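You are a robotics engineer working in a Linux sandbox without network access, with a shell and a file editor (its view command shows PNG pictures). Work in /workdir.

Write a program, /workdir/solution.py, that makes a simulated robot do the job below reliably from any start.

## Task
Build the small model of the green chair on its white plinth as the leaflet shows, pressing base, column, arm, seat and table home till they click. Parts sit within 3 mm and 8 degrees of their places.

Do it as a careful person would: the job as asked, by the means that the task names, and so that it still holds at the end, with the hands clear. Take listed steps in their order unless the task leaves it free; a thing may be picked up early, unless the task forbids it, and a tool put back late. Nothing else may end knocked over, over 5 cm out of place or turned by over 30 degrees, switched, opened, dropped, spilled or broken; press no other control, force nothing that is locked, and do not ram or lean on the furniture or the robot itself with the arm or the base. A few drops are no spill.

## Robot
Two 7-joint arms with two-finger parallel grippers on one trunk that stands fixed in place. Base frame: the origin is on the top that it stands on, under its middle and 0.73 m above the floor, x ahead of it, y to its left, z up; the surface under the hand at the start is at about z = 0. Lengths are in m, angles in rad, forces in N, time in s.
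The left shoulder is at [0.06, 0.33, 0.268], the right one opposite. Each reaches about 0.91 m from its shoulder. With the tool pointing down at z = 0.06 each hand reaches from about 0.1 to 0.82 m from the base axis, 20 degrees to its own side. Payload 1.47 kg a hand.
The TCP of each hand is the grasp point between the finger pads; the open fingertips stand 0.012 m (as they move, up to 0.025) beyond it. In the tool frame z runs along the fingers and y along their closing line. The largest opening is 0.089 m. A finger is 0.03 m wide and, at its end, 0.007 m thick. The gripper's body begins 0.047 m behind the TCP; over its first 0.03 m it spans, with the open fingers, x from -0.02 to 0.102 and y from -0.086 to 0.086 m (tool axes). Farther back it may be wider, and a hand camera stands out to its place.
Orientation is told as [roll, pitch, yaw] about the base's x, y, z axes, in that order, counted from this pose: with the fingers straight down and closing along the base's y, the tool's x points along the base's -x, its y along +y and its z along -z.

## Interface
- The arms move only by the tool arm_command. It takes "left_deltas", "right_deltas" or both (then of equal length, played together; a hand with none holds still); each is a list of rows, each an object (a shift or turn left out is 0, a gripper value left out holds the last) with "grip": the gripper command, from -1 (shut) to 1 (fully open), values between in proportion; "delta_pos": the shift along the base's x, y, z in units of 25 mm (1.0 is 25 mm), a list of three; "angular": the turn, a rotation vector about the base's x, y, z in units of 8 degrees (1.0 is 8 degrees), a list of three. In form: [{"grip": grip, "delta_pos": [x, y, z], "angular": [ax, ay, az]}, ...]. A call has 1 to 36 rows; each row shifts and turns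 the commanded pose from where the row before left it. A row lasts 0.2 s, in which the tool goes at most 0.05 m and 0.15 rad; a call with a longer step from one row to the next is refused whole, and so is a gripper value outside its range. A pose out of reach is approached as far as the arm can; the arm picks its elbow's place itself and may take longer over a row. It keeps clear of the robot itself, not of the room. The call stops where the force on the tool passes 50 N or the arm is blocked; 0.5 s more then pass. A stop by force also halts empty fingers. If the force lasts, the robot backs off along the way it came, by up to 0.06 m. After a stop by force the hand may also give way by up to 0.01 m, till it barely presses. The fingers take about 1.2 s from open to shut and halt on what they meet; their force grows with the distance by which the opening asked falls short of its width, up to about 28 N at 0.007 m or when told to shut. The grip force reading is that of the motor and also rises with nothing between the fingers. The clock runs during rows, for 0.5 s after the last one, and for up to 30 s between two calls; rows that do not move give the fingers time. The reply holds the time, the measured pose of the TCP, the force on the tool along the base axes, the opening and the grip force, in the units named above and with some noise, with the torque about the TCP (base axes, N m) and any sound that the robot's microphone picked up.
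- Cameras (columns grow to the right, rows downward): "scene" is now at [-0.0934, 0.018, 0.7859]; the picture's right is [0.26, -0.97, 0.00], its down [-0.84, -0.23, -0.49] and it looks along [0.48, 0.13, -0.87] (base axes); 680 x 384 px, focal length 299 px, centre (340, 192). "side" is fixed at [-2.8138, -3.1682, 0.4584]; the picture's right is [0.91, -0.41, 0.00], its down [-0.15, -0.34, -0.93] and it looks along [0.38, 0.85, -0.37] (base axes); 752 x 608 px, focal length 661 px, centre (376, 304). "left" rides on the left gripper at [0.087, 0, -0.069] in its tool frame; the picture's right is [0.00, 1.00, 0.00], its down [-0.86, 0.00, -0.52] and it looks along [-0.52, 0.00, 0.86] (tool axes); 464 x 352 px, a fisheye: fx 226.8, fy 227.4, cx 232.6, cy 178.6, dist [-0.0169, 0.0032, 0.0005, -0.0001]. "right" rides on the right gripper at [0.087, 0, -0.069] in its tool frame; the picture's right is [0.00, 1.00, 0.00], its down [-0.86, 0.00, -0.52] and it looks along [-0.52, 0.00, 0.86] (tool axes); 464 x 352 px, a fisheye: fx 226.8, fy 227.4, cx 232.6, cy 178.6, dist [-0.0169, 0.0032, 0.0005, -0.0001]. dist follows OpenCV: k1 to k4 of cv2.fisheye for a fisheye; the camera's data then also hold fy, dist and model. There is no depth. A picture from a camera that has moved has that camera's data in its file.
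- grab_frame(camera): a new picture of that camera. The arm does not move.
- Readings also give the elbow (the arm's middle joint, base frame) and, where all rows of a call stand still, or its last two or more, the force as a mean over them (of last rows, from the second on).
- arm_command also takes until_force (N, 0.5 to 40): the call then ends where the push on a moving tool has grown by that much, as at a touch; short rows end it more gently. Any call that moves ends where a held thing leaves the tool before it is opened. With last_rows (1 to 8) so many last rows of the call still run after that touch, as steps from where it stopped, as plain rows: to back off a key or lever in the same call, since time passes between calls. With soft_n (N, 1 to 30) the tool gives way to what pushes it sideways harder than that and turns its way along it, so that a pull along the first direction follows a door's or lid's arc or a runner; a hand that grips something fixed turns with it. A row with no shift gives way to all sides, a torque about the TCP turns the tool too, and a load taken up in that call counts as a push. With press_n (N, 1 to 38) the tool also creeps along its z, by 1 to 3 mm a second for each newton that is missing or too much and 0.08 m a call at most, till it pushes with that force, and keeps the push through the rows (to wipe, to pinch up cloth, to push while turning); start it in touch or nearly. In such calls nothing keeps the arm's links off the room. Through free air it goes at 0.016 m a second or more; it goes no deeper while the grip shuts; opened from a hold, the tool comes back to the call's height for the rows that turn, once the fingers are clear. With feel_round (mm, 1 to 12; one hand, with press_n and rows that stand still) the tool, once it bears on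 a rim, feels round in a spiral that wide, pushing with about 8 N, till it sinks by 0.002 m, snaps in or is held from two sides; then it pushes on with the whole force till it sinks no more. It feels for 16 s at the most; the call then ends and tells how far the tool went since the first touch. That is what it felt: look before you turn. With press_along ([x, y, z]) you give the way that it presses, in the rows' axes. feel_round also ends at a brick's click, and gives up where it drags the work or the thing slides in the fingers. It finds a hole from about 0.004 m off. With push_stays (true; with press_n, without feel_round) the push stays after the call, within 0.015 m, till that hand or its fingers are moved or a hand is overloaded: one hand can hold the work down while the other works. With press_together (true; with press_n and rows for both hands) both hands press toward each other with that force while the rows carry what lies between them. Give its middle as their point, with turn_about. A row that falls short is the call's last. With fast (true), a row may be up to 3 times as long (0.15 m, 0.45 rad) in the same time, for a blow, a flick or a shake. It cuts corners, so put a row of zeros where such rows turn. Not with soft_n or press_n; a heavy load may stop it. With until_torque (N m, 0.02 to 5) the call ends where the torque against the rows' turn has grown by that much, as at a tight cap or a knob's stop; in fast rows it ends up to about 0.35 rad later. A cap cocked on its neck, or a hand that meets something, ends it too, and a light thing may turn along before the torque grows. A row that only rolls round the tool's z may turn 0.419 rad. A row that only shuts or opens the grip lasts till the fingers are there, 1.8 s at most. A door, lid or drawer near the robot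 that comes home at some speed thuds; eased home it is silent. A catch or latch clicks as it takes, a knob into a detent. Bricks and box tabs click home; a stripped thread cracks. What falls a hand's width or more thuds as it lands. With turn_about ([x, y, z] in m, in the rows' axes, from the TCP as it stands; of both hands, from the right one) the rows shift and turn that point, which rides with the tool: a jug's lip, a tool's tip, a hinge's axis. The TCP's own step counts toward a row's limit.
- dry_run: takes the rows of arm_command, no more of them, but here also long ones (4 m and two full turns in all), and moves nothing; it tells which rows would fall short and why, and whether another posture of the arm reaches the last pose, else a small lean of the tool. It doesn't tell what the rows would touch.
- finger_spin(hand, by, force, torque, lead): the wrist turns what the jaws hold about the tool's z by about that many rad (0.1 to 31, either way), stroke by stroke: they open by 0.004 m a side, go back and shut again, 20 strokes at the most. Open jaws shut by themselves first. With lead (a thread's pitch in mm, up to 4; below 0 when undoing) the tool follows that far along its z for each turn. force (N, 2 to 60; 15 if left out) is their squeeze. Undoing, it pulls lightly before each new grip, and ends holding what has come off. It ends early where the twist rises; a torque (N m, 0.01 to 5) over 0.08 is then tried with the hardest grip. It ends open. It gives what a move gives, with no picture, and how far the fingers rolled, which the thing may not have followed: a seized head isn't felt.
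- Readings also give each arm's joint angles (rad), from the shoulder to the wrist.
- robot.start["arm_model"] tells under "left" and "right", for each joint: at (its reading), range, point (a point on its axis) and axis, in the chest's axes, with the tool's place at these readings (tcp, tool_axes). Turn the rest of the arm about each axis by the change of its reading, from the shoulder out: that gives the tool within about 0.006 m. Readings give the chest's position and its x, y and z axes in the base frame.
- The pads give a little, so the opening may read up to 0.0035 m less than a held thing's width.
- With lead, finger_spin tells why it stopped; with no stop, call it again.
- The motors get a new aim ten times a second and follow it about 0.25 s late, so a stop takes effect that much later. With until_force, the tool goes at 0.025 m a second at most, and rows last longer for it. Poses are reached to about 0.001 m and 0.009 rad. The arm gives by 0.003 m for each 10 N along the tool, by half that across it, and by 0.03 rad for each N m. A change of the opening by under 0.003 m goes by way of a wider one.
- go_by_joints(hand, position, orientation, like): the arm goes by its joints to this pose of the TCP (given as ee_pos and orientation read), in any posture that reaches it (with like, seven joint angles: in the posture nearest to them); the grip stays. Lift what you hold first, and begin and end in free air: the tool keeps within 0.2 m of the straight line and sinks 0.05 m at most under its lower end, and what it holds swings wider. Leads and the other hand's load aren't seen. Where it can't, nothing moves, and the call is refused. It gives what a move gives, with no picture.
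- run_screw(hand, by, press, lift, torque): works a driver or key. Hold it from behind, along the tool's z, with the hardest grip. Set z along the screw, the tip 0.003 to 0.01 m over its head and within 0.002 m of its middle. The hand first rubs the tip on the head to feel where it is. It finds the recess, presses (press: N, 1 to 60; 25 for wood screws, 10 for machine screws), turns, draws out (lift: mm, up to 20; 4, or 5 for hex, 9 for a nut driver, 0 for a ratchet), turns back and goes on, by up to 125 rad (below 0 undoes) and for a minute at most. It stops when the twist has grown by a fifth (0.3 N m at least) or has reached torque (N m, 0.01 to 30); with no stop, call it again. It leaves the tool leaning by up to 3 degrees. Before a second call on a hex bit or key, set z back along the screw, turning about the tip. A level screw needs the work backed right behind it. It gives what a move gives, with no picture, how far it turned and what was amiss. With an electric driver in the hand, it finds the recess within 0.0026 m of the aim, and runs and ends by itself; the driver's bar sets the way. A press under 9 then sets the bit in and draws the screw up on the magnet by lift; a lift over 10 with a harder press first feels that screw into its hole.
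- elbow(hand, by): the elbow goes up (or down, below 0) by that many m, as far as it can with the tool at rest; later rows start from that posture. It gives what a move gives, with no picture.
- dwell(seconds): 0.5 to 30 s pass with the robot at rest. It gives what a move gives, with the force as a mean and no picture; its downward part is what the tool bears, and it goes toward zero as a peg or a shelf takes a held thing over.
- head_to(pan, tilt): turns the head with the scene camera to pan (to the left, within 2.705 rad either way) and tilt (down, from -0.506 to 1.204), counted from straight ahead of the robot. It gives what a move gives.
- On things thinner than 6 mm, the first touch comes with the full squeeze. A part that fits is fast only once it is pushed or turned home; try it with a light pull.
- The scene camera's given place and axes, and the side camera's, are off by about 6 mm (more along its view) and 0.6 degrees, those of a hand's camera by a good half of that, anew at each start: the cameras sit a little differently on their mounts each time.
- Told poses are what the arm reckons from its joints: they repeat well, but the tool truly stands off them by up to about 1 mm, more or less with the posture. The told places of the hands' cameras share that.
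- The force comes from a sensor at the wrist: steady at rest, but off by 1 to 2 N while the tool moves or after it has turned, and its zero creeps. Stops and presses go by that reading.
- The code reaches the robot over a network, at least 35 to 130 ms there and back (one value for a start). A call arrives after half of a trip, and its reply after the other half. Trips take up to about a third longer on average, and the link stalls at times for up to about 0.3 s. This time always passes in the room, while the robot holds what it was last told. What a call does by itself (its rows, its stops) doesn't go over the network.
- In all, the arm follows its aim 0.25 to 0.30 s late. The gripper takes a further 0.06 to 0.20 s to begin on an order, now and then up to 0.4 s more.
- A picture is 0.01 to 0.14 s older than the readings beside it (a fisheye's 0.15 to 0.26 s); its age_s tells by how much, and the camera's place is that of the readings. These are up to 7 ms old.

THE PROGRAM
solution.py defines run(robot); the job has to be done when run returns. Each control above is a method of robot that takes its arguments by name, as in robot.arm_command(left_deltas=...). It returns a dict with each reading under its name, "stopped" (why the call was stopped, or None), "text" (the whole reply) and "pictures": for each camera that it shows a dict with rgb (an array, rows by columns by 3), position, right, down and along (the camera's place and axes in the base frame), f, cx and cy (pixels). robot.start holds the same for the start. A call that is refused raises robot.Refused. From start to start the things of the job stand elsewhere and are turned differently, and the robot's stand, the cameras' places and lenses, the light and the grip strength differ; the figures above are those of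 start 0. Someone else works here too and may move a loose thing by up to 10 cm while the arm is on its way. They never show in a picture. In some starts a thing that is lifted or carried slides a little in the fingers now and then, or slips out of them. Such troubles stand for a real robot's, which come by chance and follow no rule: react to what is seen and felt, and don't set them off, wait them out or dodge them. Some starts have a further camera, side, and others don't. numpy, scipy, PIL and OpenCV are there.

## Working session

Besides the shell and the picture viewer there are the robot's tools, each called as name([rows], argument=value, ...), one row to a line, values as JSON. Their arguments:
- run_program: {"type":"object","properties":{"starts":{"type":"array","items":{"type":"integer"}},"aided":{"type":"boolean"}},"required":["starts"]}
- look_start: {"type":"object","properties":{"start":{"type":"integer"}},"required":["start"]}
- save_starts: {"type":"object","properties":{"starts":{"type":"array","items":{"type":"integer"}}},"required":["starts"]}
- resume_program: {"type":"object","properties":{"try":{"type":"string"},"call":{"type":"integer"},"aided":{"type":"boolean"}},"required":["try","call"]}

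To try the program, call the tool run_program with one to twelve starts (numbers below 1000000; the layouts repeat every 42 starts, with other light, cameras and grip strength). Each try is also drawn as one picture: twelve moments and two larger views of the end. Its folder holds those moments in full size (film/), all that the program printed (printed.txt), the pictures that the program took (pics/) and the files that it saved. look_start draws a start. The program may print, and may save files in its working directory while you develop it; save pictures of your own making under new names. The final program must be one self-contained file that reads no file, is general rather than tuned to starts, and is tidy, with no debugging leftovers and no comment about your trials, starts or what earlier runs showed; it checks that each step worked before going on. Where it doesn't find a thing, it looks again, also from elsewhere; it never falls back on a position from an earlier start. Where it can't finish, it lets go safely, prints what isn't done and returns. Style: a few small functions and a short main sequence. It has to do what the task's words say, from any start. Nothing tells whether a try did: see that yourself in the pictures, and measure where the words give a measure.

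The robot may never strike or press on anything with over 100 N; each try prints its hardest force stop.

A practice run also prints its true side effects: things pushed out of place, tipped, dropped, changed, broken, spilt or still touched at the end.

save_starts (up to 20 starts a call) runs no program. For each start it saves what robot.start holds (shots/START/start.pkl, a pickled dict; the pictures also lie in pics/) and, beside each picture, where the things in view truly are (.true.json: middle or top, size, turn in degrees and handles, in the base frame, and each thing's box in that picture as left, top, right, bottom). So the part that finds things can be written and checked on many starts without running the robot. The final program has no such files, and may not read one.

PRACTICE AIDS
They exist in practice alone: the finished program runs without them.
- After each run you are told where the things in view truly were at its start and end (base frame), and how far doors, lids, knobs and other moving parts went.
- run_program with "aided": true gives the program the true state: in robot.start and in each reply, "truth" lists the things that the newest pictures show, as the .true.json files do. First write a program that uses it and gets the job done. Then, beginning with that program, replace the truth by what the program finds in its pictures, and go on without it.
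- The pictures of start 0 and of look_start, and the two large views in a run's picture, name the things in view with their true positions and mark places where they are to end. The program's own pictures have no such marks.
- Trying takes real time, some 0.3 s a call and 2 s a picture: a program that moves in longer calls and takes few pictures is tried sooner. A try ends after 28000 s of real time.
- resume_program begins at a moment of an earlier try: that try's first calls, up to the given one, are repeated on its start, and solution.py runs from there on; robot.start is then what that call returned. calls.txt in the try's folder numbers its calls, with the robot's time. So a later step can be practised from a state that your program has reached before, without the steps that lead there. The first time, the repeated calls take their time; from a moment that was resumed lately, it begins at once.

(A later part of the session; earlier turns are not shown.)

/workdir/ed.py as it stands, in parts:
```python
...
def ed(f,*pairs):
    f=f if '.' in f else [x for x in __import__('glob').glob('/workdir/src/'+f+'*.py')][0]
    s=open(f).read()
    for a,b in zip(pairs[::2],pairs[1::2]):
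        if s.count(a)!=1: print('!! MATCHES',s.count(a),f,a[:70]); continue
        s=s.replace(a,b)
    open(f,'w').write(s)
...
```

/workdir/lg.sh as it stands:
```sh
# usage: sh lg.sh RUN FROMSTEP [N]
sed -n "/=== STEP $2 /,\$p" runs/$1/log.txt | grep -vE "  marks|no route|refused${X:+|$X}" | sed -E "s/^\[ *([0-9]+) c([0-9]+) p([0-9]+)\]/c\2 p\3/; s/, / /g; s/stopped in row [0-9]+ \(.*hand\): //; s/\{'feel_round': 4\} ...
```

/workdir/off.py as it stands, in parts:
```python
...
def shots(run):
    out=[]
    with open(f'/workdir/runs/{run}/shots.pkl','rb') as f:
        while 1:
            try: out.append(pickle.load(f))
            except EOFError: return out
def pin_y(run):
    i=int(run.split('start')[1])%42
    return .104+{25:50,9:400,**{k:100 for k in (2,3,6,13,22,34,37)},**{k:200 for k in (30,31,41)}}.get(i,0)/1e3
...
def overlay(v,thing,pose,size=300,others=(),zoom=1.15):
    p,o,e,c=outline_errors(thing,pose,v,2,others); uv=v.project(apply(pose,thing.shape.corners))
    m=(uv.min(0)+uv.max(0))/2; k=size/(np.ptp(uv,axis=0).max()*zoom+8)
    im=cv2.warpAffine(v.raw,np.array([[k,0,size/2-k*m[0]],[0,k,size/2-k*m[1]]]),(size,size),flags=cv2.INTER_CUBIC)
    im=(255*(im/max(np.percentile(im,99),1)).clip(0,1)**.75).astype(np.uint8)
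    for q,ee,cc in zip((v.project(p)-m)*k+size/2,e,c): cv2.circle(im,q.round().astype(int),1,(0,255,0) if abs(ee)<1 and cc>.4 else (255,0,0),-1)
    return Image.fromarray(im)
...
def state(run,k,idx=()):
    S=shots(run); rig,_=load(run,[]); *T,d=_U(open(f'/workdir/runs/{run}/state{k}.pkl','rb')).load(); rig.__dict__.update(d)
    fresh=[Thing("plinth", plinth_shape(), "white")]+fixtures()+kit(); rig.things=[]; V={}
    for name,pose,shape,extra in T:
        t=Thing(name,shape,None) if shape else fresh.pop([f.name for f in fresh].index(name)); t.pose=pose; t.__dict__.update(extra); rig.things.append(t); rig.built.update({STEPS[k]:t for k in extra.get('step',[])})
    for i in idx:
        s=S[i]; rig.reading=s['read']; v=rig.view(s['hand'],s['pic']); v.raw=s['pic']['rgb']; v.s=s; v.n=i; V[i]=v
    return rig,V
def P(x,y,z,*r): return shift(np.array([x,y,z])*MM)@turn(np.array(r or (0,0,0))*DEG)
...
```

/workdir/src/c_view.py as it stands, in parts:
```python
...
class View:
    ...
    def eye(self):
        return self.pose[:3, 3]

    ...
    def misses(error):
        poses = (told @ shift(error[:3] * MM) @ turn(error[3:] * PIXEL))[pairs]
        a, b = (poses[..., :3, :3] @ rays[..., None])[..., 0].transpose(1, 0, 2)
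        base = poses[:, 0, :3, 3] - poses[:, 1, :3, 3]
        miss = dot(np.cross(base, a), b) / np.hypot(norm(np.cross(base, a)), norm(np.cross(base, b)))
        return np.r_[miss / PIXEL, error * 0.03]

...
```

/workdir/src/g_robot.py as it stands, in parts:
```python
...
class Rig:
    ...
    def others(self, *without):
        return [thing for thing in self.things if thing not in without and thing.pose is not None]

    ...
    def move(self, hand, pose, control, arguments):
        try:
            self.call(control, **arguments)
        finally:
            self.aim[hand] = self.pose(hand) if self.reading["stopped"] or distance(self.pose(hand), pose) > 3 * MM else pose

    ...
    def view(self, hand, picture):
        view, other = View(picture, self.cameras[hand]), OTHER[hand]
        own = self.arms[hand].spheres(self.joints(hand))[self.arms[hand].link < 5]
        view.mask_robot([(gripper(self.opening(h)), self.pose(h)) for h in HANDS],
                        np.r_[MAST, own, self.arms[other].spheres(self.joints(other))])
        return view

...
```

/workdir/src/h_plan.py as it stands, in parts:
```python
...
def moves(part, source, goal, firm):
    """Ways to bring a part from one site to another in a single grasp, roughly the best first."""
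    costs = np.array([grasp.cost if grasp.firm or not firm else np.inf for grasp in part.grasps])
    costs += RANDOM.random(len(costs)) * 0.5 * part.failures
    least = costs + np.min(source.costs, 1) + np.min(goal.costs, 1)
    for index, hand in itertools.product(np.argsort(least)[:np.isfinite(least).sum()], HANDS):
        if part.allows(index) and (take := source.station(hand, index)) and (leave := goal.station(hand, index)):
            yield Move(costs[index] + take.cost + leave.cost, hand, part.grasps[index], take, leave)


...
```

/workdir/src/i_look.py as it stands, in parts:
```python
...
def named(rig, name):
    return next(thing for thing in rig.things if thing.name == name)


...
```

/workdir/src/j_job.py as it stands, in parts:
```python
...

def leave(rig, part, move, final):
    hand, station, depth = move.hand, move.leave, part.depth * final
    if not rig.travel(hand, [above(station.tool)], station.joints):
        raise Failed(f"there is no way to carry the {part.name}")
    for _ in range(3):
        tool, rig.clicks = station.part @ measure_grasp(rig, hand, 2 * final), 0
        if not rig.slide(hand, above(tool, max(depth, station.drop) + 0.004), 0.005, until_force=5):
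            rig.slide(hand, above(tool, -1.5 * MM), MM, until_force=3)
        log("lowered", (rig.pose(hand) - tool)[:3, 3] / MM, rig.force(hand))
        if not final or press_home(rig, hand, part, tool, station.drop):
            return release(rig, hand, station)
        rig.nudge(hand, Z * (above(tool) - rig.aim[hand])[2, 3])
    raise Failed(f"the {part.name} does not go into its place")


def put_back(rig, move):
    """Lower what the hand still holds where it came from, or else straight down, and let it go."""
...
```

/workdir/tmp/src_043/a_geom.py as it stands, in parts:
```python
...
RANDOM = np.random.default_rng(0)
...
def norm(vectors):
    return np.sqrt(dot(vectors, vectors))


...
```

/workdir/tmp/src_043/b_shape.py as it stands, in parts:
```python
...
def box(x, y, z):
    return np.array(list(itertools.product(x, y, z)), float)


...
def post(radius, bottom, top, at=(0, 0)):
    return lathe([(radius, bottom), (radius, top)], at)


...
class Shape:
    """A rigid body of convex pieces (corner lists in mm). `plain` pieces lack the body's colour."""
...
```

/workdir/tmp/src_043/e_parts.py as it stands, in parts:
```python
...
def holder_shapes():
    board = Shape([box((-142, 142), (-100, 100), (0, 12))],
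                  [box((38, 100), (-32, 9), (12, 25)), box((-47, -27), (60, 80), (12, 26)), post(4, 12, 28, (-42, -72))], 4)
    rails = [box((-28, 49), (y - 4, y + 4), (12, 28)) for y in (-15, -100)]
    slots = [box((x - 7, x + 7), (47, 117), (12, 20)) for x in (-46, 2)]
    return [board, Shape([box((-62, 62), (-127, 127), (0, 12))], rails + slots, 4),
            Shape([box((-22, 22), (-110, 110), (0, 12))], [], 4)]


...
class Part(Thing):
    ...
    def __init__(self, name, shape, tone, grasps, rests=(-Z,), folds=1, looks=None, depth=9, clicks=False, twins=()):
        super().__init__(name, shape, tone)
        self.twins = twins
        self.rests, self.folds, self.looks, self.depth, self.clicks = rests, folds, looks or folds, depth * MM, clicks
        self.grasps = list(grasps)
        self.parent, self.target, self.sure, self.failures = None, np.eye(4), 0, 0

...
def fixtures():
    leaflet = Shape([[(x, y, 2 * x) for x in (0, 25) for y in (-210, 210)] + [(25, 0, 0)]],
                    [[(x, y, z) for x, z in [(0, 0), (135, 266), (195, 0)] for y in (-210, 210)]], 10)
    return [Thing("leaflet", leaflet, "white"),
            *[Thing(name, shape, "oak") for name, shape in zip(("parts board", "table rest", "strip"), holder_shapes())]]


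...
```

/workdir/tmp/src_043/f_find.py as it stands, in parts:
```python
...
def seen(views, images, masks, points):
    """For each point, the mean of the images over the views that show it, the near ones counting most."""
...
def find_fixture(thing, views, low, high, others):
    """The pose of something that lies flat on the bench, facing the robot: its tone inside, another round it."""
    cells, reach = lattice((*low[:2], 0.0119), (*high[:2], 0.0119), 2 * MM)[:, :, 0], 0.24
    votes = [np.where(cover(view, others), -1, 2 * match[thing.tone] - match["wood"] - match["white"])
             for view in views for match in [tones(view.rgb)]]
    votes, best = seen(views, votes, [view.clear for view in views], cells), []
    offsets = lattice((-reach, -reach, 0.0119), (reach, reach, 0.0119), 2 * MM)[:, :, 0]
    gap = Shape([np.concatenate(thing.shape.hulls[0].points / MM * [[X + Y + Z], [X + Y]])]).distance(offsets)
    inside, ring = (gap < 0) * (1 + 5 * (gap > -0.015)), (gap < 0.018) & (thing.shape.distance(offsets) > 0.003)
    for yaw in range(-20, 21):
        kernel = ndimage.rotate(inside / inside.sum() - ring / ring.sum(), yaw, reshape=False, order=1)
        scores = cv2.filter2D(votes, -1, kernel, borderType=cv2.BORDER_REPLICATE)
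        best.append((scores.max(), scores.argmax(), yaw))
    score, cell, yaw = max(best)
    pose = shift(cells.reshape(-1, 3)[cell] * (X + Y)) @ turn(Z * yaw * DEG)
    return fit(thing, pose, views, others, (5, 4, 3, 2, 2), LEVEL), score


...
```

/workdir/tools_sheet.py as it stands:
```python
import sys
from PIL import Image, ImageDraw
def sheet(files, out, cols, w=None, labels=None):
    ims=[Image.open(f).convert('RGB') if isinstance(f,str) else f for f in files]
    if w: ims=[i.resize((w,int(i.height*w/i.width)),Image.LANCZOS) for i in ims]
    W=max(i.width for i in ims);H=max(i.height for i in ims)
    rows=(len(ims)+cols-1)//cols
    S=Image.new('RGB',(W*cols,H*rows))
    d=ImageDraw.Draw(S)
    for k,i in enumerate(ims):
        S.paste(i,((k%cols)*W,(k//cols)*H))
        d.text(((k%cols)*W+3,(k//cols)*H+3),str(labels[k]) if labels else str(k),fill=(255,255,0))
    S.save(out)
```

View /workdir/tmp/a.png

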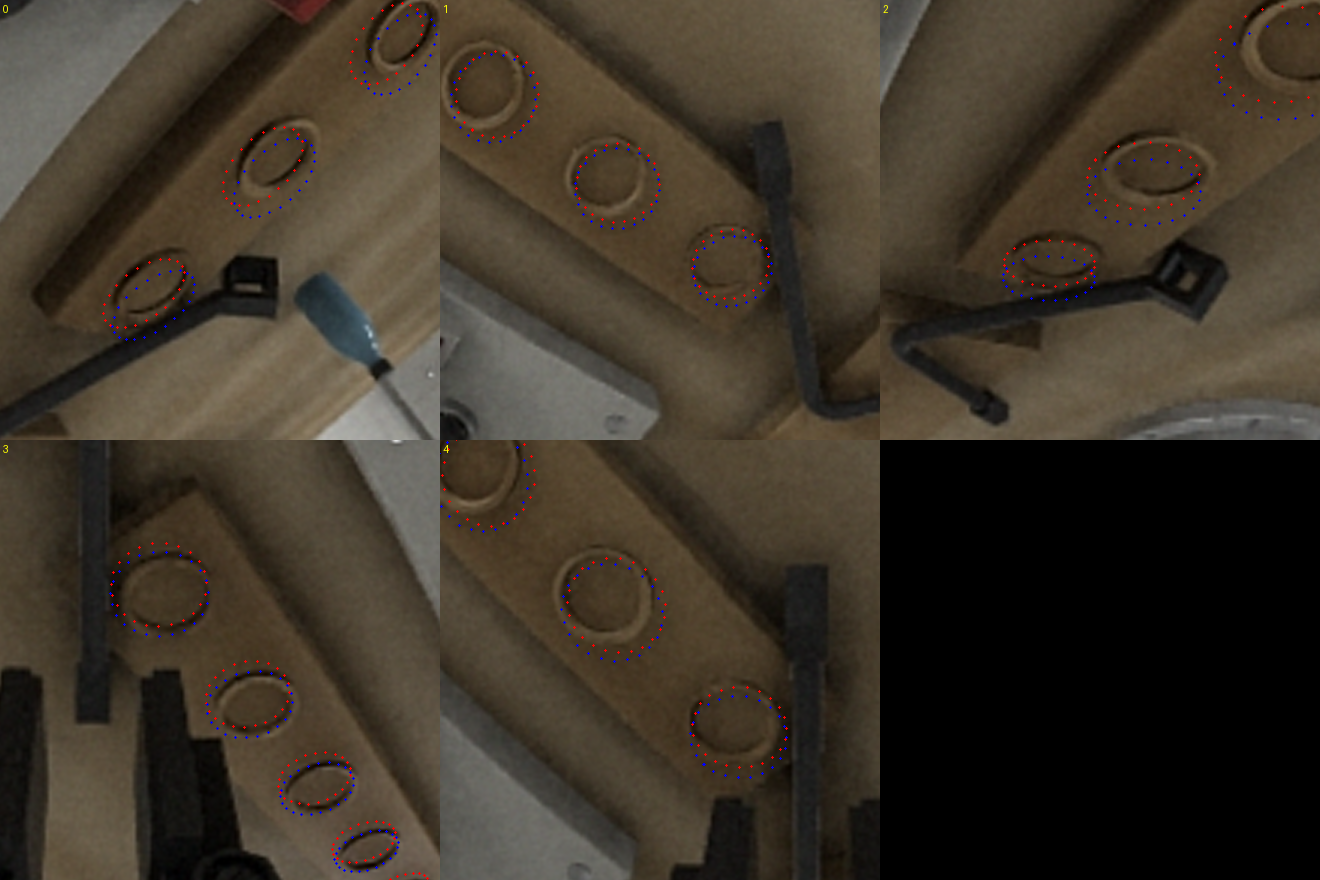

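```bash
cd /workdir && grep -E " table 0" runs/046_start19/log.txt | cut -c1-110; python - <<'E'
from ed import *
ed('e','''    return [board, Shape([box((-62, 62), (-127, 127), (0, 12))], rails + slots, 4),
            Shape([box((-22, 22), (-110, 110), (0, 12))], [], 4)]''','''    rings = [post(12, 12, 15, (0, 45 * k)) for k in range(-2, 3)]
    return [board, Shape([box((-22, 22), (-110, 110), (0, 12))], rings, 4),
            Shape([box((-62, 62), (-127, 127), (0, 12))], rails + slots, 4)]''',
'("parts board", "table rest", "strip")','("parts board", "strip", "table rest")',
'self.parent, self.target, self.sure, self.failures = None, np.eye(4), 0, 0','self.parent, self.target, self.sure, self.failures, self.misses = None, np.eye(4), 0, 0, []')
ed('f','''    votes, best = seen(views, votes, [view.clear for view in views], cells), []
''','''    votes = seen(views, votes, [view.clear for view in views], cells)
    votes, best = np.maximum(votes, np.median(votes)), []
''')
ed('h','''    costs += RANDOM.random(len(costs)) * 0.5 * part.failures
''','''    for miss in part.misses:
        costs += 1.5 * np.exp(-norm((source.holds - miss.first)[:, :3, 2:].swapaxes(1, 2)) @ (2, 70))
''')
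ed('j','''        leave(rig, part, move, final)
    finally:
        put_back(rig, move)
''','''        leave(rig, part, move, final)
    except Failed:
        part.misses.append(move.grasp)
        raise
    finally:
        put_back(rig, move)
''')
E
cat src/b_shape.py; sed -n 80,213p src/d_arm.py
```

```text
[ 134 c69 p24] table 0.6017 0.8366 <[325.6, -161.8, 19.3] [-0.3, -0.8, -0.1]> 0.589 0.8353 <[325.6, -161.8, 19
[ 862 c646 p131] table 0.7126 0.8222 <[324.2, -164.4, 18.7] [-0.5, -0.6, -10.3]> 0.7066 0.8234 <[324.2, -164.4
[1148 c872 p176] table 0.7079 0.8328 <[324.1, -164.3, 18.4] [-0.4, -0.5, -10.3]> 0.7031 0.8312 <[324.1, -164.3
# ---------------------------------------------------------------- shapes

def box(x, y, z):
    return np.array(list(itertools.product(x, y, z)), float)


def lathe(profile, at=(0, 0), sides=16):
    """Solid of revolution about a vertical axis, from (radius, height) pairs."""
    angles = np.arange(sides) * 2 * np.pi / sides
    return np.array([(at[0] + r * np.cos(a), at[1] + r * np.sin(a), z) for r, z in profile for a in angles])


def post(radius, bottom, top, at=(0, 0)):
    return lathe([(radius, bottom), (radius, top)], at)


def rod(start, end, radius):
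    frame = tool_pose(start, np.subtract(end, start), np.array([0.3, 0.9, 0.1]))
    return apply(frame, lathe([(radius, 0), (radius, norm(np.subtract(end, start)))], sides=12))


def thinned(points, spacing):
    return points[np.unique(np.round(points / spacing).astype(np.int64) @ [1, 1 << 20, 1 << 40], True)[1]]


def surface_points(hull, spacing):
    points = []
    for corners in hull.points[hull.simplices]:
        n = int(np.ceil(norm(corners - np.roll(corners, 1, 0)).max() / spacing * 1.4))
        u, v = np.triu_indices(n + 1)
        points.append(np.column_stack([u, v - u, n - v]) / n @ corners)
    return np.concatenate(points)


def edge_points(hull, spacing):
    """Rows of (point, edge direction, normal of one face, normal of the other face)."""
    rows = []
    for face, neighbours in enumerate(hull.neighbors):
        for other in neighbours[neighbours > face]:
            n1, n2 = hull.equations[[face, other], :3]
            a, b = hull.points[list(set(hull.simplices[face]) & set(hull.simplices[other]))]
            n = max(1, round(norm(b - a) / spacing)) if n1 @ n2 < 0.99999 else 0
            rows += [(a + (b - a) * (k + 0.5) / n, b - a, n1, n2) for k in range(n)]
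    return np.array(rows)


class Shape:
    """A rigid body of convex pieces (corner lists in mm). `plain` pieces lack the body's colour."""

    def __init__(self, pieces, plain=(), spacing=2.5):
        self.hulls = [ConvexHull(np.asarray(piece) * MM) for piece in [*pieces, *plain]]
        self.coloured, self.spacing = len(pieces), spacing * MM
        self.corners = np.concatenate([hull.points for hull in self.hulls])
        self.middle = (self.corners.min(0) + self.corners.max(0)) / 2
        self.radius = norm(self.corners - self.middle).max()
        self.faces = [np.unique(hull.equations.round(6), axis=0) for hull in self.hulls]
        self.planes, self.starts = np.concatenate(self.faces), np.cumsum([0] + [len(planes) for planes in self.faces[:-1]])

    def points(self):
        faces = [surface_points(hull, self.spacing) for hull in self.hulls]
        return thinned(np.concatenate([self.corners] + faces), self.spacing)

    def tree(self):
        return cKDTree(self.points)

    def edges(self):
        return np.concatenate([edge_points(hull, self.spacing) for hull in self.hulls[:self.coloured]])

    def distance(self, points):
        """Lower bound of the distance of each point; negative inside."""
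        flat = points.reshape(-1, 3).T
        heights = [(planes[:, :3] @ flat + planes[:, 3:]).max(0) for planes in self.faces]
        return np.min(heights, 0).reshape(points.shape[:-1])

    def depth(self, eye, rays, pose=np.eye(4)):
        """Distance along each ray to its first hit; infinite for a miss."""
        eye, rays, depth = (eye - pose[:3, 3]) @ pose[:3, :3], rays @ pose[:3, :3], np.full(len(rays), np.inf)
        near = rays @ (self.middle - eye) > np.emath.sqrt(norm(self.middle - eye) ** 2 - self.radius ** 2).real
        near |= norm(self.middle - eye) < self.radius
        if not near.any():
            return depth
        slope = (self.planes[:, :3] @ rays[near].T + 1e-12).astype(np.float32)
        cross = -(self.planes[:, :3] @ eye + self.planes[:, 3]).astype(np.float32)[:, None] / slope
        enter = np.maximum.reduceat(np.where(slope < 0, cross, -np.inf), self.starts)
        leave = np.minimum.reduceat(np.where(slope > 0, cross, np.inf), self.starts)
        depth[near] = np.where((enter < leave) & (enter > 0), enter, np.inf).min(0)
        return depth

    def outline(self, eye, pixel):
        """Points of the outline seen from an eye, and the outward direction at each."""
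        point, edge, n1, n2 = self.edges.transpose(1, 0, 2)
        rim = dot(point - eye, n1) * dot(point - eye, n2) < 0
        point, out = point[rim], unit(np.cross(edge[rim], point[rim] - eye))
        out *= np.sign(dot(out, (n1 + n2)[rim]))[:, None]
        for step in (0.4, 2.5):
            free = np.isinf(self.depth(eye, unit(point - eye) + out * pixel * step))
            point, out = point[free], out[free]
        return point, out


def fingertip(opening):
    """How far the fingertips stand beyond the TCP."""
    return np.interp(opening, [0, 0.03, 0.06, 0.089], [0.0245, 0.0245, 0.0205, 0.012])


@functools.cache
def gripper_shape(opening_mm):
    """The gripper without the very tips of its fingers, which may come to touch what a part lies on."""
    half, tip = opening_mm / 2, fingertip(opening_mm * MM) / MM - 1.5
    knuckle = np.interp(opening_mm, [0, 30, 89], [-36, -44, -62])
    finger = [np.r_[box((-15, 15), (half, half + 7), [tip]), box((-15, 15), (half, half + 13), (tip - 42, tip - 12))],
              np.r_[box((-13, 13), (half, half + 13), (tip - 42, -60)),
                    box((-9, 9), [min(half + 50, 87)], (knuckle, knuckle - 15))]]
    body = [box((-33, 33), (-51, 51), (-110, -45)), lathe([(44, -160), (48, -100)], sides=8),
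            box((-62, -30), (-20, 20), (-124, -78)),
            [(x, y, z) for x, z in [(71, -77), (88, -64), (101, -64), (112, -85), (92, -100), (35, -128), (35, -108)]
             for y in (-18, 18)]]
    return Shape(finger + [piece * [1, -1, 1] for piece in finger] + body, spacing=8)


def gripper(opening):
    return gripper_shape(round(opening / MM))


        swivel = unit(swivel)
        r3 = np.stack([aim, np.cross(swivel, aim), swivel], 2) @ np.stack([line, 0 * line + Y, across], 1)
        rest = np.swapaxes(r3 @ r4, 1, 2) @ r6
        q5, q6 = np.arctan2(-rest[:, 0, 1], rest[:, 1, 1]), np.arctan2(-rest[:, 2, 0], rest[:, 2, 2])
        found = []
        for s in (1, -1):
            q1, q3 = np.arctan2(s * r3[:, 1, 2], s * r3[:, 0, 2]), np.arctan2(s * r3[:, 2, 1], -s * r3[:, 2, 0])
            q2 = s * np.arccos(np.clip(r3[:, 2, 2], -1, 1))
            joints = np.column_stack([q1, q2, q3, q4, q5, q6, q7 * sign[6]]) * sign
            found.append(joints[(joints == self.limited(joints, margin)).all(1) & (abs(bend) < 1) & (abs(cos) < 1)])
        found = np.concatenate(found)
        return found[np.unique(np.cumsum(norm(np.diff(found, axis=0, prepend=0))) // 0.12, True)[1]]


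# ---------------------------------------------------------------- keeping clear

def within(columns, corners, margin):
    """Those points, given as columns, that are in or near the box round some corners."""
    low, high = np.float32([corners.min(0) - margin, corners.max(0) + margin])[..., None]
    return columns.compress(((columns > low) & (columns < high)).all(0), 1)


class Surroundings:
    """What one arm has to keep clear of: walls (planes), things (points) and robot parts (spheres)."""

    def __init__(self, arm, walls, points, spheres):
        self.arm, self.walls, self.spheres = arm, walls, spheres
        self.points, self.tree = points.T.astype(np.float32, order="C"), cKDTree(thinned(points, 7 * MM), compact_nodes=False)

    def wall_gap(self, points):
        return (points @ self.walls[:, :3].T + self.walls[:, 3]).min(-1)

    def sphere_gap(self, points):
        return (cdist(points.reshape(-1, 3), self.spheres[:, :3]) - self.spheres[:, 3]).min(1).reshape(points.shape[:-1])

    def arm_gap(self, joints):
        """Least clearance of the moving links in each posture."""
        spheres = self.arm.spheres(joints)
        centres, radii = spheres[..., self.arm.link > 0, :3], spheres[..., self.arm.link > 0, 3]
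        gap = np.minimum(self.wall_gap(centres), self.tree.query(centres, distance_upper_bound=0.1)[0])
        gap = (np.minimum(np.minimum(gap, centres[..., 2]), self.sphere_gap(centres) - 0.015) - radii).min(-1)
        wrist, base = spheres[..., self.arm.link > 4, None, :], spheres[..., None, self.arm.link < 2, :]
        own = norm(wrist[..., :3] - base[..., :3]) - wrist[..., 3] - base[..., 3]
        return np.minimum(gap, own.min((-1, -2)) - 0.005)

    def thing_gaps(self, pose, opening, margin=ROOM):
        """How far the points of things near the gripper are from it."""
        shape, local = gripper(opening), inv(pose).astype(np.float32)
        near = local[:3, :3] @ within(self.points, apply(pose, shape.corners), margin) + local[:3, 3:]
        gaps = [(planes[:, :3] @ within(near, hull.points, margin) + planes[:, 3:]).max(0)
                for hull, planes in zip(shape.hulls, shape.faces)]
        return np.concatenate(gaps)

    def hand_gap(self, pose, opening, joints=None, margin=ROOM):
        """Least clearance of the gripper; the robot itself counts as nearer than it is."""
        corners, spheres = apply(pose, gripper(opening).corners), self.spheres
        if joints is not None:
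            spheres = np.r_[spheres, self.arm.spheres(joints)[self.arm.link < 5]]
        ranges = gripper(opening).tree.query(apply(inv(pose), spheres[:, :3]), distance_upper_bound=0.17)[0] - spheres[:, 3]
        least = np.where(spheres[:, 2] < 0.2, 0.018, SELF_GAP)
        gap = min(self.wall_gap(corners).min(), corners[:, 2].min(), ((ranges - least) / (SELF_GAP + ROOM - least)).min() * margin)
        return self.thing_gaps(pose, opening, margin).min(initial=gap) if gap > 0 else gap

    def load_gap(self, points):
        gap = np.minimum(self.tree.query(points, distance_upper_bound=0.04)[0], points[:, 2])
        return min(gap.min(), self.wall_gap(points).min(), self.sphere_gap(points).min())

    def strain(self, joints, gaps):
        """How awkward postures are: the elbow to the side, joints near their limits, links near something."""
        low, high = self.arm.limits.T + [[0.4, 0.4, 0.4, 0.4, 0.4, 2.4, 0.4], [-0.4, -0.4, -0.4, -0.75, -0.4, -0.4, -0.4]]
        return (2 * self.arm.links(joints)[..., 2, 2, 1] ** 2 + 0.1 * joints[..., 2] ** 2 + 0.1 * joints[..., 4] ** 2
                + 600 * np.maximum(0.06 - gaps, 0) ** 2 + 3 * norm(joints - np.clip(joints, low, high)) ** 2)

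    def postures(self, pose, opening, near=None, roomy=False):
        """Clear postures for a pose, the most comfortable first; if `roomy`, only those with room to spare."""
        if self.hand_gap(pose, opening) > roomy * ROOM and len(joints := self.arm.postures(pose)):
            gaps = self.arm_gap(joints)
            strain = self.strain(joints, gaps)
            order = np.argsort(strain + (0 if near is None else 0.05 * norm(joints - near) ** 2))
            usable = (gaps > ARM_GAP + roomy * ROOM) & (strain * roomy < 1.2)
            yield from (q for q in joints[order[usable[order]]][:24:3] if self.hand_gap(pose, opening, q) > roomy * 0.005)

    def like(self, pose, opening, joints):
        """The clear posture for a pose that is much like a given one, if there is one."""
        found = sorted(self.arm.postures(pose, 0.05), key=lambda q: norm(q - joints))[:4]
        yield from itertools.islice((q for q in found if norm(q - joints) < 0.8 and self.arm_gap(q) > 0.7 * ARM_GAP
                                     and self.hand_gap(pose, opening, q) > 0), 1)

    def slack(self, joints, opening, load):
        """Clearances of arm, hand and load, up to what travelling needs."""
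        pose = self.arm.pose(joints)
        gaps = [self.arm_gap(joints), self.hand_gap(pose, opening, joints, TRAVEL_GAPS[1]),
                self.load_gap(apply(pose, load)) if len(load) else 1]
        return np.minimum(gaps, TRAVEL_GAPS)

    def route(self, start, goal, opening, load):
        """Postures that lead from start to goal through free air. Ways branch out from either end till two meet."""
        slack = functools.cache(lambda *joints: self.slack(np.array(joints), opening, load))

        def free(a, b):
            """Only near its ends may a stretch be as tight as those are."""
            length = norm((a - b) * LEVERS)
            shares = RANDOM.permutation(np.linspace(0, 1, int(length / 0.012) + 3))[:, None]
            steps = a + (b - a) * shares
            near_a, near_b = (slack(*end) + 0.04 * ramp(way * length, 0.04, 0.25) for end, way in ((a, shares), (b, 1 - shares)))
            needs = np.minimum(np.minimum(near_a, near_b), TRAVEL_GAPS) - 2 * MM
            return (self.arm_gap(steps) >= needs[:, 0]).all() and all((slack(*q) >= need).all() for q, need in zip(steps, needs))

        ways, others, way = [], [[goal]], [start]
        for _ in range(600):
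            if len(way) == 1 or (slack(*way[-1]) >= np.minimum(slack(*way[-2]), 0.7 * TRAVEL_GAPS)).all() and free(*way[-2:]):
                other = min(others, key=lambda other: norm((other[-1] - way[-1]) * LEVERS))
                if free(way[-1], other[-1]):
                    return shortened(way + other[::-1] if way[0] is start else other + way[::-1], free)
                ways.append(way)
            if len(ways) > len(others) or RANDOM.random() < 0.3:
                ways, others = others, ways
            way = ways[RANDOM.integers(len(ways))]
            way = way + [self.stopover(way[-1], others[-1][-1])]
        return None

    def stopover(self, joints, toward):
        """A random posture, either with the hand drawn back and raised, or on the way toward another."""
        size = RANDOM.random()
        step = RANDOM.uniform((-0.1, -0.1, 0), (0.1, 0.1, 0.35)) * size
        if RANDOM.random() < 0.5 and len(found := self.arm.postures(shift(step) @ behind(self.arm.pose(joints), 0.1 * size))):
            return found[norm((found - joints) * LEVERS).argmin()]
        return self.arm.limited(joints + ((toward - joints) * RANDOM.random(7) + RANDOM.normal(0, 0.3, 7)) * size)


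def shortened(way, free):
    """The stops after the first on a way, without those that can be skipped."""
    far = next((k for k in range(len(way) - 1, 1, -1) if free(way[0], way[k])), 1)
    return [way[far]] + shortened(way[far:], free) if len(way) > 1 else []
```

```bash
cd /workdir && export OMP_NUM_THREADS=1 && cat > mv.py <<'E'
# usage: python mv.py RUN [names]  -> when things moved (truth), except while held
from off import *
S=shots(sys.argv[1]); last={}
for i,s in enumerate(S):
    for t in s['truth'] or []:
        n=t['name']
        if 'castor'==n[-6:] or 'marker' in n or sys.argv[2:] and not any(n.endswith(a) for a in sys.argv[2:]): continue
        v=np.r_[np.array(t['centre'])*1e3,t.get('yaw',t.get('turn',0)),t.get('tilt',0)]
        if n in last and abs(v-last[n][1]).max()>2.5: print(n,'p%d->p%d'%(last[n][0],i),last[n][1].round(),v.round())
        last[n]=i,v
E
python mv.py 046_start19 table seat| head; X="pregrasp|sits|in hand|vs truth|lowered|stem|pressed|width" W=150 sh lg.sh 046_start19 0 70 | grep -vE "^c[0-9]+ p[0-9]+ [a-z ]+ 0\.[0-9]+ 0\." | head -40
```

```text
model seat p31->p32 [400. 242.  69. 174.  53.] [ 588. -258.  103.   84.   15.]
model seat p32->p33 [ 588. -258.  103.   84.   15.] [ 590. -258.   58.   83.   17.]
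model table p97->p98 [ 272. -216.   27.  -90.    0.] [ 261. -208.   27. -100.    0.]
c82 p28 === STEP 0 sign cpu 56.54
c94 p31 move seat False 8.09 left take 0.59 43° leave 1.80 34° 0 <[80.4 0.0 127.5] [-117.7 -117.7 18.3]> <[608.9 -260.6 2.1] [-24.0 1.4 171.7]>
c141 p39 move sign True 0.16 left take 0.18 15° leave -0.02 15° -0.00 <[0.0 4.3 38.9] [119.3 119.3 -15.7]> <[310.6 103.2 15.5] [0.0 -0.0 180.0]>
c174 p45 check 0.80 [0.2 0.3 -1.4] t0/0
c174 p45 === STEP 1 castor cpu 85.26
c194 p49 move castor True 0.85 right take 0.90 0° leave -0.05 0° -0.00 <[0.0 0.0 31.0] [0.0 180.0 0.0]> <[489.8 103.2 16.0] [-0.0 0.0 -135.0]>
c207 p50 FAILED the castor slipped out of the fingers
c229 p54 move castor True 0.28 left take 0.06 10° leave 0.21 10° 0 <[3.8 0.0 30.7] [-0.0 -170.0 -0.0]> <[489.8 103.2 16.0] [0.0 0.0 30.0]>
c259 p58 === STEP 2 castor cpu 95.93
c279 p62 move castor True 0.39 right take 0.17 10° leave 0.22 10° 0 <[3.8 0.0 30.7] [179.3 -0.0 -15.7]> <[434.6 179.3 16.0] [0.0 0.0 60.0]>
c302 p65 === STEP 3 castor cpu 111.6
c321 p69 move castor True 1.25 right take 0.85 20° leave 0.39 20° 0 <[7.5 0.0 29.7] [177.3 -0.0 -31.3]> <[345.1 150.2 16.0] [0.0 0.0 30.0]>
c346 p72 === STEP 4 castor cpu 119.2
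c365 p76 move castor True 0.68 right take 0.38 0° leave 0.01 0° -0.00 <[7.0 0.0 31.0] [180.0 -0.0 0.0]> <[345.1 56.2 16.0] [0.0 0.0 60.0]>
c395 p80 === STEP 5 castor cpu 124.4
c416 p84 move castor True 0.68 left take 0.27 20° leave 0.39 20° 0 <[7.5 0.0 29.7] [-0.0 -160.0 -0.0]> <[434.5 27.1 16.0] [-0.0 0.0 -75.0]>
c456 p89 check 0.84 [0.5 -0.0 -1.0] t0/0
c473 p94 === STEP 6 star base cpu 133.4
c486 p97 move star base True 0.02 left take 0.01 0° leave 0.01 0° 0 <[0.0 0.0 59.5] [18.8 -179.0 -0.0]> <[409.8 103.2 31.0] [0.0 0.0 -0.0]>
c514 p101 heard snap
c525 p103 check 0.85 [0.2 -0.4 -1.9] t0/0
c525 p103 === STEP 7 column cpu 139.9
c537 p106 move column True 0.25 right take 0.13 20° leave 0.12 20° 0 <[6.3 0.0 90.4] [177.3 -0.0 -31.3]> <[409.4 104.1 48.4] [0.0 0.0 90.0]>
c550 p107 FAILED the column slipped out of the fingers
c551 p107 POSTURE OFF right [1.08 0.89 0.03 0.89 -0.04 1.30 1.11] [1.19 0.44 -0.04 1.41 -0.12 1.53 0.31] [1.09 0.89 0.03 0.89 -0.04 1.30 1.11]
c551 p107 STOPPED go_by_joints stopped (right hand): the held thing left the tool; the commanded pose is now the measured one
c552 p107 FAILED an arm met something on its way
c565 p110 move column True 4.06 right take 1.08 1° leave 2.52 90° 0 <[18.5 0.0 80.0] [-0.0 -90.0 -0.0]> <[409.4 104.1 48.4] [-0.0 0.0 -90.0]>
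c576 p111 FAILED the fingers did not close on the column as they should
c646 p131 FAILED the column is nowhere to be seen
c658 p134 move column True 3.93 right take 1.08 1° leave 2.52 90° 0 <[18.5 0.0 80.0] [-0.0 -90.0 -0.0]> <[409.4 104.1 48.4] [-0.0 0.0 -90.0]>
c670 p135 FAILED the fingers did not close on the column as they should
c683 p138 move column True 5.11 right take 1.96 8° leave 2.04 80° 0 <[20.0 0.0 83.6] [137.9 -0.0 -115.7]> <[409.4 104.1 48.4] [-0.0 0.0 -90.0]>
c710 p142 heard snap
c723 p144 check 0.66 [0.4 -0.1 -1.4] t0/0
c723 p144 === STEP 8 swing arm cpu 192.7
c741 p147 move swing arm False 7.15 right take 0.90 2° leave 0.62 6° 0 <[-10.2 36.4 4.2] [-35.4 -106.1 106.1]> <[434.9 -203.1 11.3] [27.7 -86.6 -48.2]
c753 p148 FAILED the fingers did not close on the swing arm as they should
c766 p151 move swing arm False 6.96 right take 0.91 2° leave 0.94 6° 0 <[-10.2 36.4 4.2] [86.6 -28.9 -28.9]> <[351.7 -92.2 11.3] [-67.3 -96.7 -122.4]>
c775 p152 met at <[0.1 -0.0 -3.0] [-0.0 0.0 0.0]>
```

```bash
cd /workdir && grep -E "width" runs/046_start19/log.txt | sed -n '9,16p'; sed -n '/^48[6-9] /p;/^49[0-4] /p;/^54[6-9] /p;/^55[0-2] /p;/^57[1-5] /p' runs/046_start19/moves.txt | cut -c1-170
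```

```text
[ 715 c496 p98] width 0.0227 0.0227
[ 765 c547 p107] width 0.0067 0.0072
[ 796 c574 p111] width 0.0095 0.0072
[ 901 c668 p135] width 0.0095 0.0072
[ 943 c693 p139] width 0.0075 0.0072
[1013 c751 p148] width 0 0.0068
[1081 c800 p156] width 0 0.0068
[1235 c919 p184] width 0 0.0068
487 go_by_joints right <[419.9, -360.9, 528.7] [-176.9, 0.3, -31.4]> [0.4, -0.7, -0.3] w88.5 {} 
488 arm_command left <[420.3, 299.8, 527.6] [177.3, -0.1, 31.1]> [-0.7, 0.2, 0.6] w32.8 {} 
489 go_by_joints left <[549.0, 83.3, 426.9] [172.3, -15.8, 12.8]> [-0.5, 0.4, 1.1] w32.8 {} 
490 go_by_joints left <[466.6, -204.9, 204.0] [-176.7, 33.8, 0.1]> [-0.1, -0.8, 0.4] w32.8 {} 
491 go_by_joints left <[464.8, -215.6, 107.8] [-176.6, 33.8, 0.3]> [-0.2, -0.2, 0.8] w32.8 {} 
492 dwell right <[420.1, -360.0, 527.6] [-177.0, -0.0, -31.2]> [0.4, -0.4, 0.0] w88.5 {} 
494 arm_command left <[463.8, -217.0, 69.9] [-176.7, 33.8, 0.1]> [0.3, -0.2, 0.5] w32.8 {'until_force': 5} 
546 arm_command right <[315.7, 419.9, 102.6] [-117.0, 116.0, 20.5]> [0.3, 0.0, 0.3] w17.5 {'until_force': 4} 
547 arm_command right <[315.7, 420.0, 102.8] [-116.9, 115.9, 20.5]> [0.0, 0.0, 0.3] w6.7 {} 
548 arm_command right <[316.5, 419.6, 148.0] [-116.9, 115.9, 20.4]> [0.1, -0.2, -0.6] w6.7 {'until_force': 12} 
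549 go_by_joints right <[349.3, 362.3, 158.7] [-156.2, 63.9, 4.5]> [0.3, -0.2, -0.4] w6.7 {} 
551 go_by_joints right <[376.4, 296.2, 172.5] [-177.6, -0.5, -3.4]> [0.5, -0.3, -0.2] w0.0 {} stopped (right hand): the held thing left the tool; the commanded pose is no
552 go_by_joints right <[376.6, 295.1, 172.4] [-177.6, -0.5, -3.4]> [0.4, -0.1, -0.1] w0.0 {} 
572 arm_command right <[275.8, 305.8, 50.2] [28.1, -177.2, 0.1]> [0.2, -0.1, 0.2] w17.3 {'until_force': 5} 
573 arm_command right <[275.0, 306.0, 37.0] [28.0, -177.1, 0.2]> [-0.3, 0.3, 0.1] w17.3 {'until_force': 4} 
574 arm_command right <[275.1, 306.0, 37.0] [28.0, -177.1, 0.2]> [-0.1, 0.0, 0.1] w9.5 {} 
575 arm_command right <[274.9, 306.0, 37.9] [28.0, -177.1, 0.2]> [-0.2, 0.2, 0.0] w17.3 {} 
```

```bash
cd /workdir && export OMP_NUM_THREADS=1 && cat > fin.py <<'E'
# usage: python fin.py RUN... -> last true places relative to the pin
from off import *
for run in sys.argv[1:]:
    last={}
    for s in shots(run):
        for t in s['truth'] or []: last[t['name']]=t
    print(run,' | '.join('%s %s y%d t%d'%(n[6:10],np.round((np.array(t['centre'])-(0,pin_y(run)-.104,0))*1e3).astype(int).tolist(),t.get('yaw',t.get('turn',0)),t.get('tilt',0)) for n,t in sorted(last.items()) if n[:5]=='model' and 'castor' not in n or 'sign' in n).replace(', ',' '))
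E
python fin.py 046_start11 046_start17 046_start18 046_start20 046_start22; for r in 11 17 18 20 22; do X="pregrasp|stem|width" W=150 sh lg.sh 046_start$r 11 9 | grep -E "move|lowered|sits|check|truth"; done
```

```text
046_start11 bott [227 161 217] y-58 t0 | colu [409 104 89] y0 t0 | part [369 359 14] y-87 t0 | seat [414 104 180] y-90 t0 | sign [310 104 31] y-90 t0 | star [403 108 54] y54 t0 | swin [370 134 155] y-91 t0 | tabl [277 112 200] y-90 t0 | tabl [273 -168 14] y-90 t0 | tabl [248 99 219] y-90 t0
046_start17 bott [226 160 217] y49 t0 | colu [409 104 89] y90 t0 | part [338 342 14] y-93 t0 | seat [414 104 180] y-90 t0 | sign [310 104 31] y-90 t0 | star [411 111 54] y-18 t0 | swin [370 134 155] y-91 t0 | tabl [277 112 200] y-90 t0 | tabl [273 -168 14] y-90 t0 | tabl [248 100 219] y-90 t0
046_start18 bott [226 161 217] y178 t0 | colu [409 104 89] y90 t0 | part [361 349 14] y-90 t0 | seat [414 104 180] y-90 t0 | sign [310 104 31] y-90 t0 | star [411 97 54] y-162 t0 | swin [370 133 155] y-90 t0 | tabl [277 112 200] y-90 t0 | tabl [273 -157 14] y-94 t0 | tabl [248 97 219] y-90 t0
046_start20 bott [226 161 217] y115 t0 | colu [409 104 89] y90 t0 | part [369 375 14] y-90 t0 | seat [414 104 180] y-90 t0 | sign [310 104 31] y-90 t0 | star [417 104 54] y-90 t0 | swin [370 133 155] y-90 t0 | tabl [276 112 200] y-90 t0 | tabl [274 -168 14] y-90 t0 | tabl [248 99 219] y-90 t0
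046_start22 bott [226 161 217] y95 t0 | colu [409 104 89] y0 t0 | part [328 348 14] y-88 t0 | seat [414 104 180] y-90 t0 | sign [310 105 31] y-90 t0 | star [417 104 54] y-90 t0 | swin [370 133 155] y-90 t0 | tabl [277 112 200] y-90 t0 | tabl [274 -168 14] y-90 t0 | tabl [248 99 219] y-90 t0
c660 p139 move tablet True 0.10 left take 0.08 15° leave 0.02 15° -0.00 <[0.0 -4.3 43.9] [-119.3 119.3 15.7]> <[248.0 99.1 201.5] [-0.0 0.0 -0.1]>
c682 p143    vs truth [-0.6 0.4 -0.3] t0/0 parent [-0.42 0.39 0.15]
c684 p143 lowered [-0.21 -0.28 -0.77] [0.2 0.6 1.2]
c694 p145 check 0.43 [1.3 -1.4 -2.3] t0/0
c694 p145 sits? tablet [1.33 -1.62 -1.26] 0.63
c834 p169 move tablet True 0.07 left take 0.08 15° leave -0.01 15° -0.00 <[0.0 -4.3 43.9] [-119.3 119.3 15.7]> <[248.4 99.3 201.6] [0.0 -0.0 -0.1]>
c855 p173    vs truth [-0.7 0.9 -0.3] t0/0 parent [-0.33 0.44 0.17]
c857 p173 lowered [0.34 0.10 4.71] [0.4 0.4 0.8]
c866 p175 check 0.38 [4.0 -0.9 -0.2] t1/0
c866 p175 sits? tablet [3.63 -0.58 0.78] 1.38
c774 p146 move tablet True 0.11 left take 0.08 15° leave 0.02 15° -0.00 <[0.0 -4.3 43.9] [-119.3 119.3 15.7]> <[247.8 98.9 201.7] [0.0 0.0 -0.2]>
c795 p150    vs truth [-1.0 1.1 -0.6] t1/1 parent [-0.36 -0.17 -0.39]
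c797 p150 lowered [0.51 0.15 4.35] [0.1 0.4 2.0]
c808 p152 check 0.34 [4.4 -0.4 -0.9] t0/0
c808 p152 sits? tablet [4.66 -2.38 -0.11] 0.38
c675 p131 move tablet True 0.11 left take 0.08 15° leave 0.02 15° -0.00 <[0.0 -4.3 43.9] [-119.3 119.3 15.7]> <[247.1 99.4 200.9] [-0.0 -0.0 -0.1]>
c691 p134    vs truth [-0.1 -0.6 -0.2] t0/0 parent [-0.11 -0.23 0.18]
c693 p134 lowered [0.29 0.14 0.30] [-0.4 -0.1 1.2]
c703 p136 check 0.44 [0.6 0.7 -2.0] t0/0
c703 p136 sits? tablet [1.45 0.05 -0.43] 0.96
c729 p143 move tablet True -0.18 right take 0.11 0° leave -0.29 0° -0.00 <[0.0 0.0 44.5] [127.3 127.3 0.0]> <[247.9 198.4 201.5] [-0.0 0.0 0.1]>
c751 p147    vs truth [-0.5 -0.6 -0.6] t0/0 parent [0.56 -0.38 -0.30]
c753 p147 lowered [0.37 0.36 -1.09] [-0.4 -0.3 1.1]
c765 p149 check 0.49 [-0.3 -0.3 -2.0] t0/0
c765 p149 sits? tablet [-0.26 0.31 -0.95] 0.56
```

```bash
cd /workdir && export OMP_NUM_THREADS=1; grep -h "sits? tablet" runs/046*/log.txt | cut -c1-90; cat > tmp/tb.py <<'E'
import sys; sys.path.insert(0,'/workdir')
from off import *
ims=[]
for run,idx,y in (('046_start17',[173,174,175,176],100),('046_start18',[150,151,152,153],97)):
    rig,V=state(run,12,idx); t=named(rig,'tablet')
    for v in V.values(): ims.append(overlay(v,t,P(248,y,201.5),320,rig.others(t),1.5).rotate(180))
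sheet(ims,'tmp/a.png',4)
E
python tmp/tb.py
```

```text
[ 884 c694 p145] sits? tablet [1.336, -1.621, -1.264] 0.6328
[ 960 c771 p158] sits? tablet [0.573, -0.861, -0.049] 0.722
[1165 c866 p175] sits? tablet [3.638, -0.582, 0.788] 1.382
[1177 c882 p179] sits? tablet [1.835, 0.299, 0.877] 1.868
[1244 c952 p191] sits? tablet [-0.048, 0.761, -0.164] 0.7005
[1110 c808 p152] sits? tablet [4.669, -2.381, -0.111] 0.3821
[1119 c821 p156] sits? tablet [1.924, -2.191, -0.123] 1.406
[1193 c895 p169] sits? tablet [0.671, -2.269, -0.621] 0.3078
[ 937 c703 p136] sits? tablet [1.459, 0.05, -0.434] 0.9602
[1017 c779 p149] sits? tablet [0.425, 0.342, 0.198] 0.4648
[1057 c765 p149] sits? tablet [-0.268, 0.318, -0.959] 0.561
[1122 c833 p161] sits? tablet [-0.247, 1.854, 0.958] 0.4972
```

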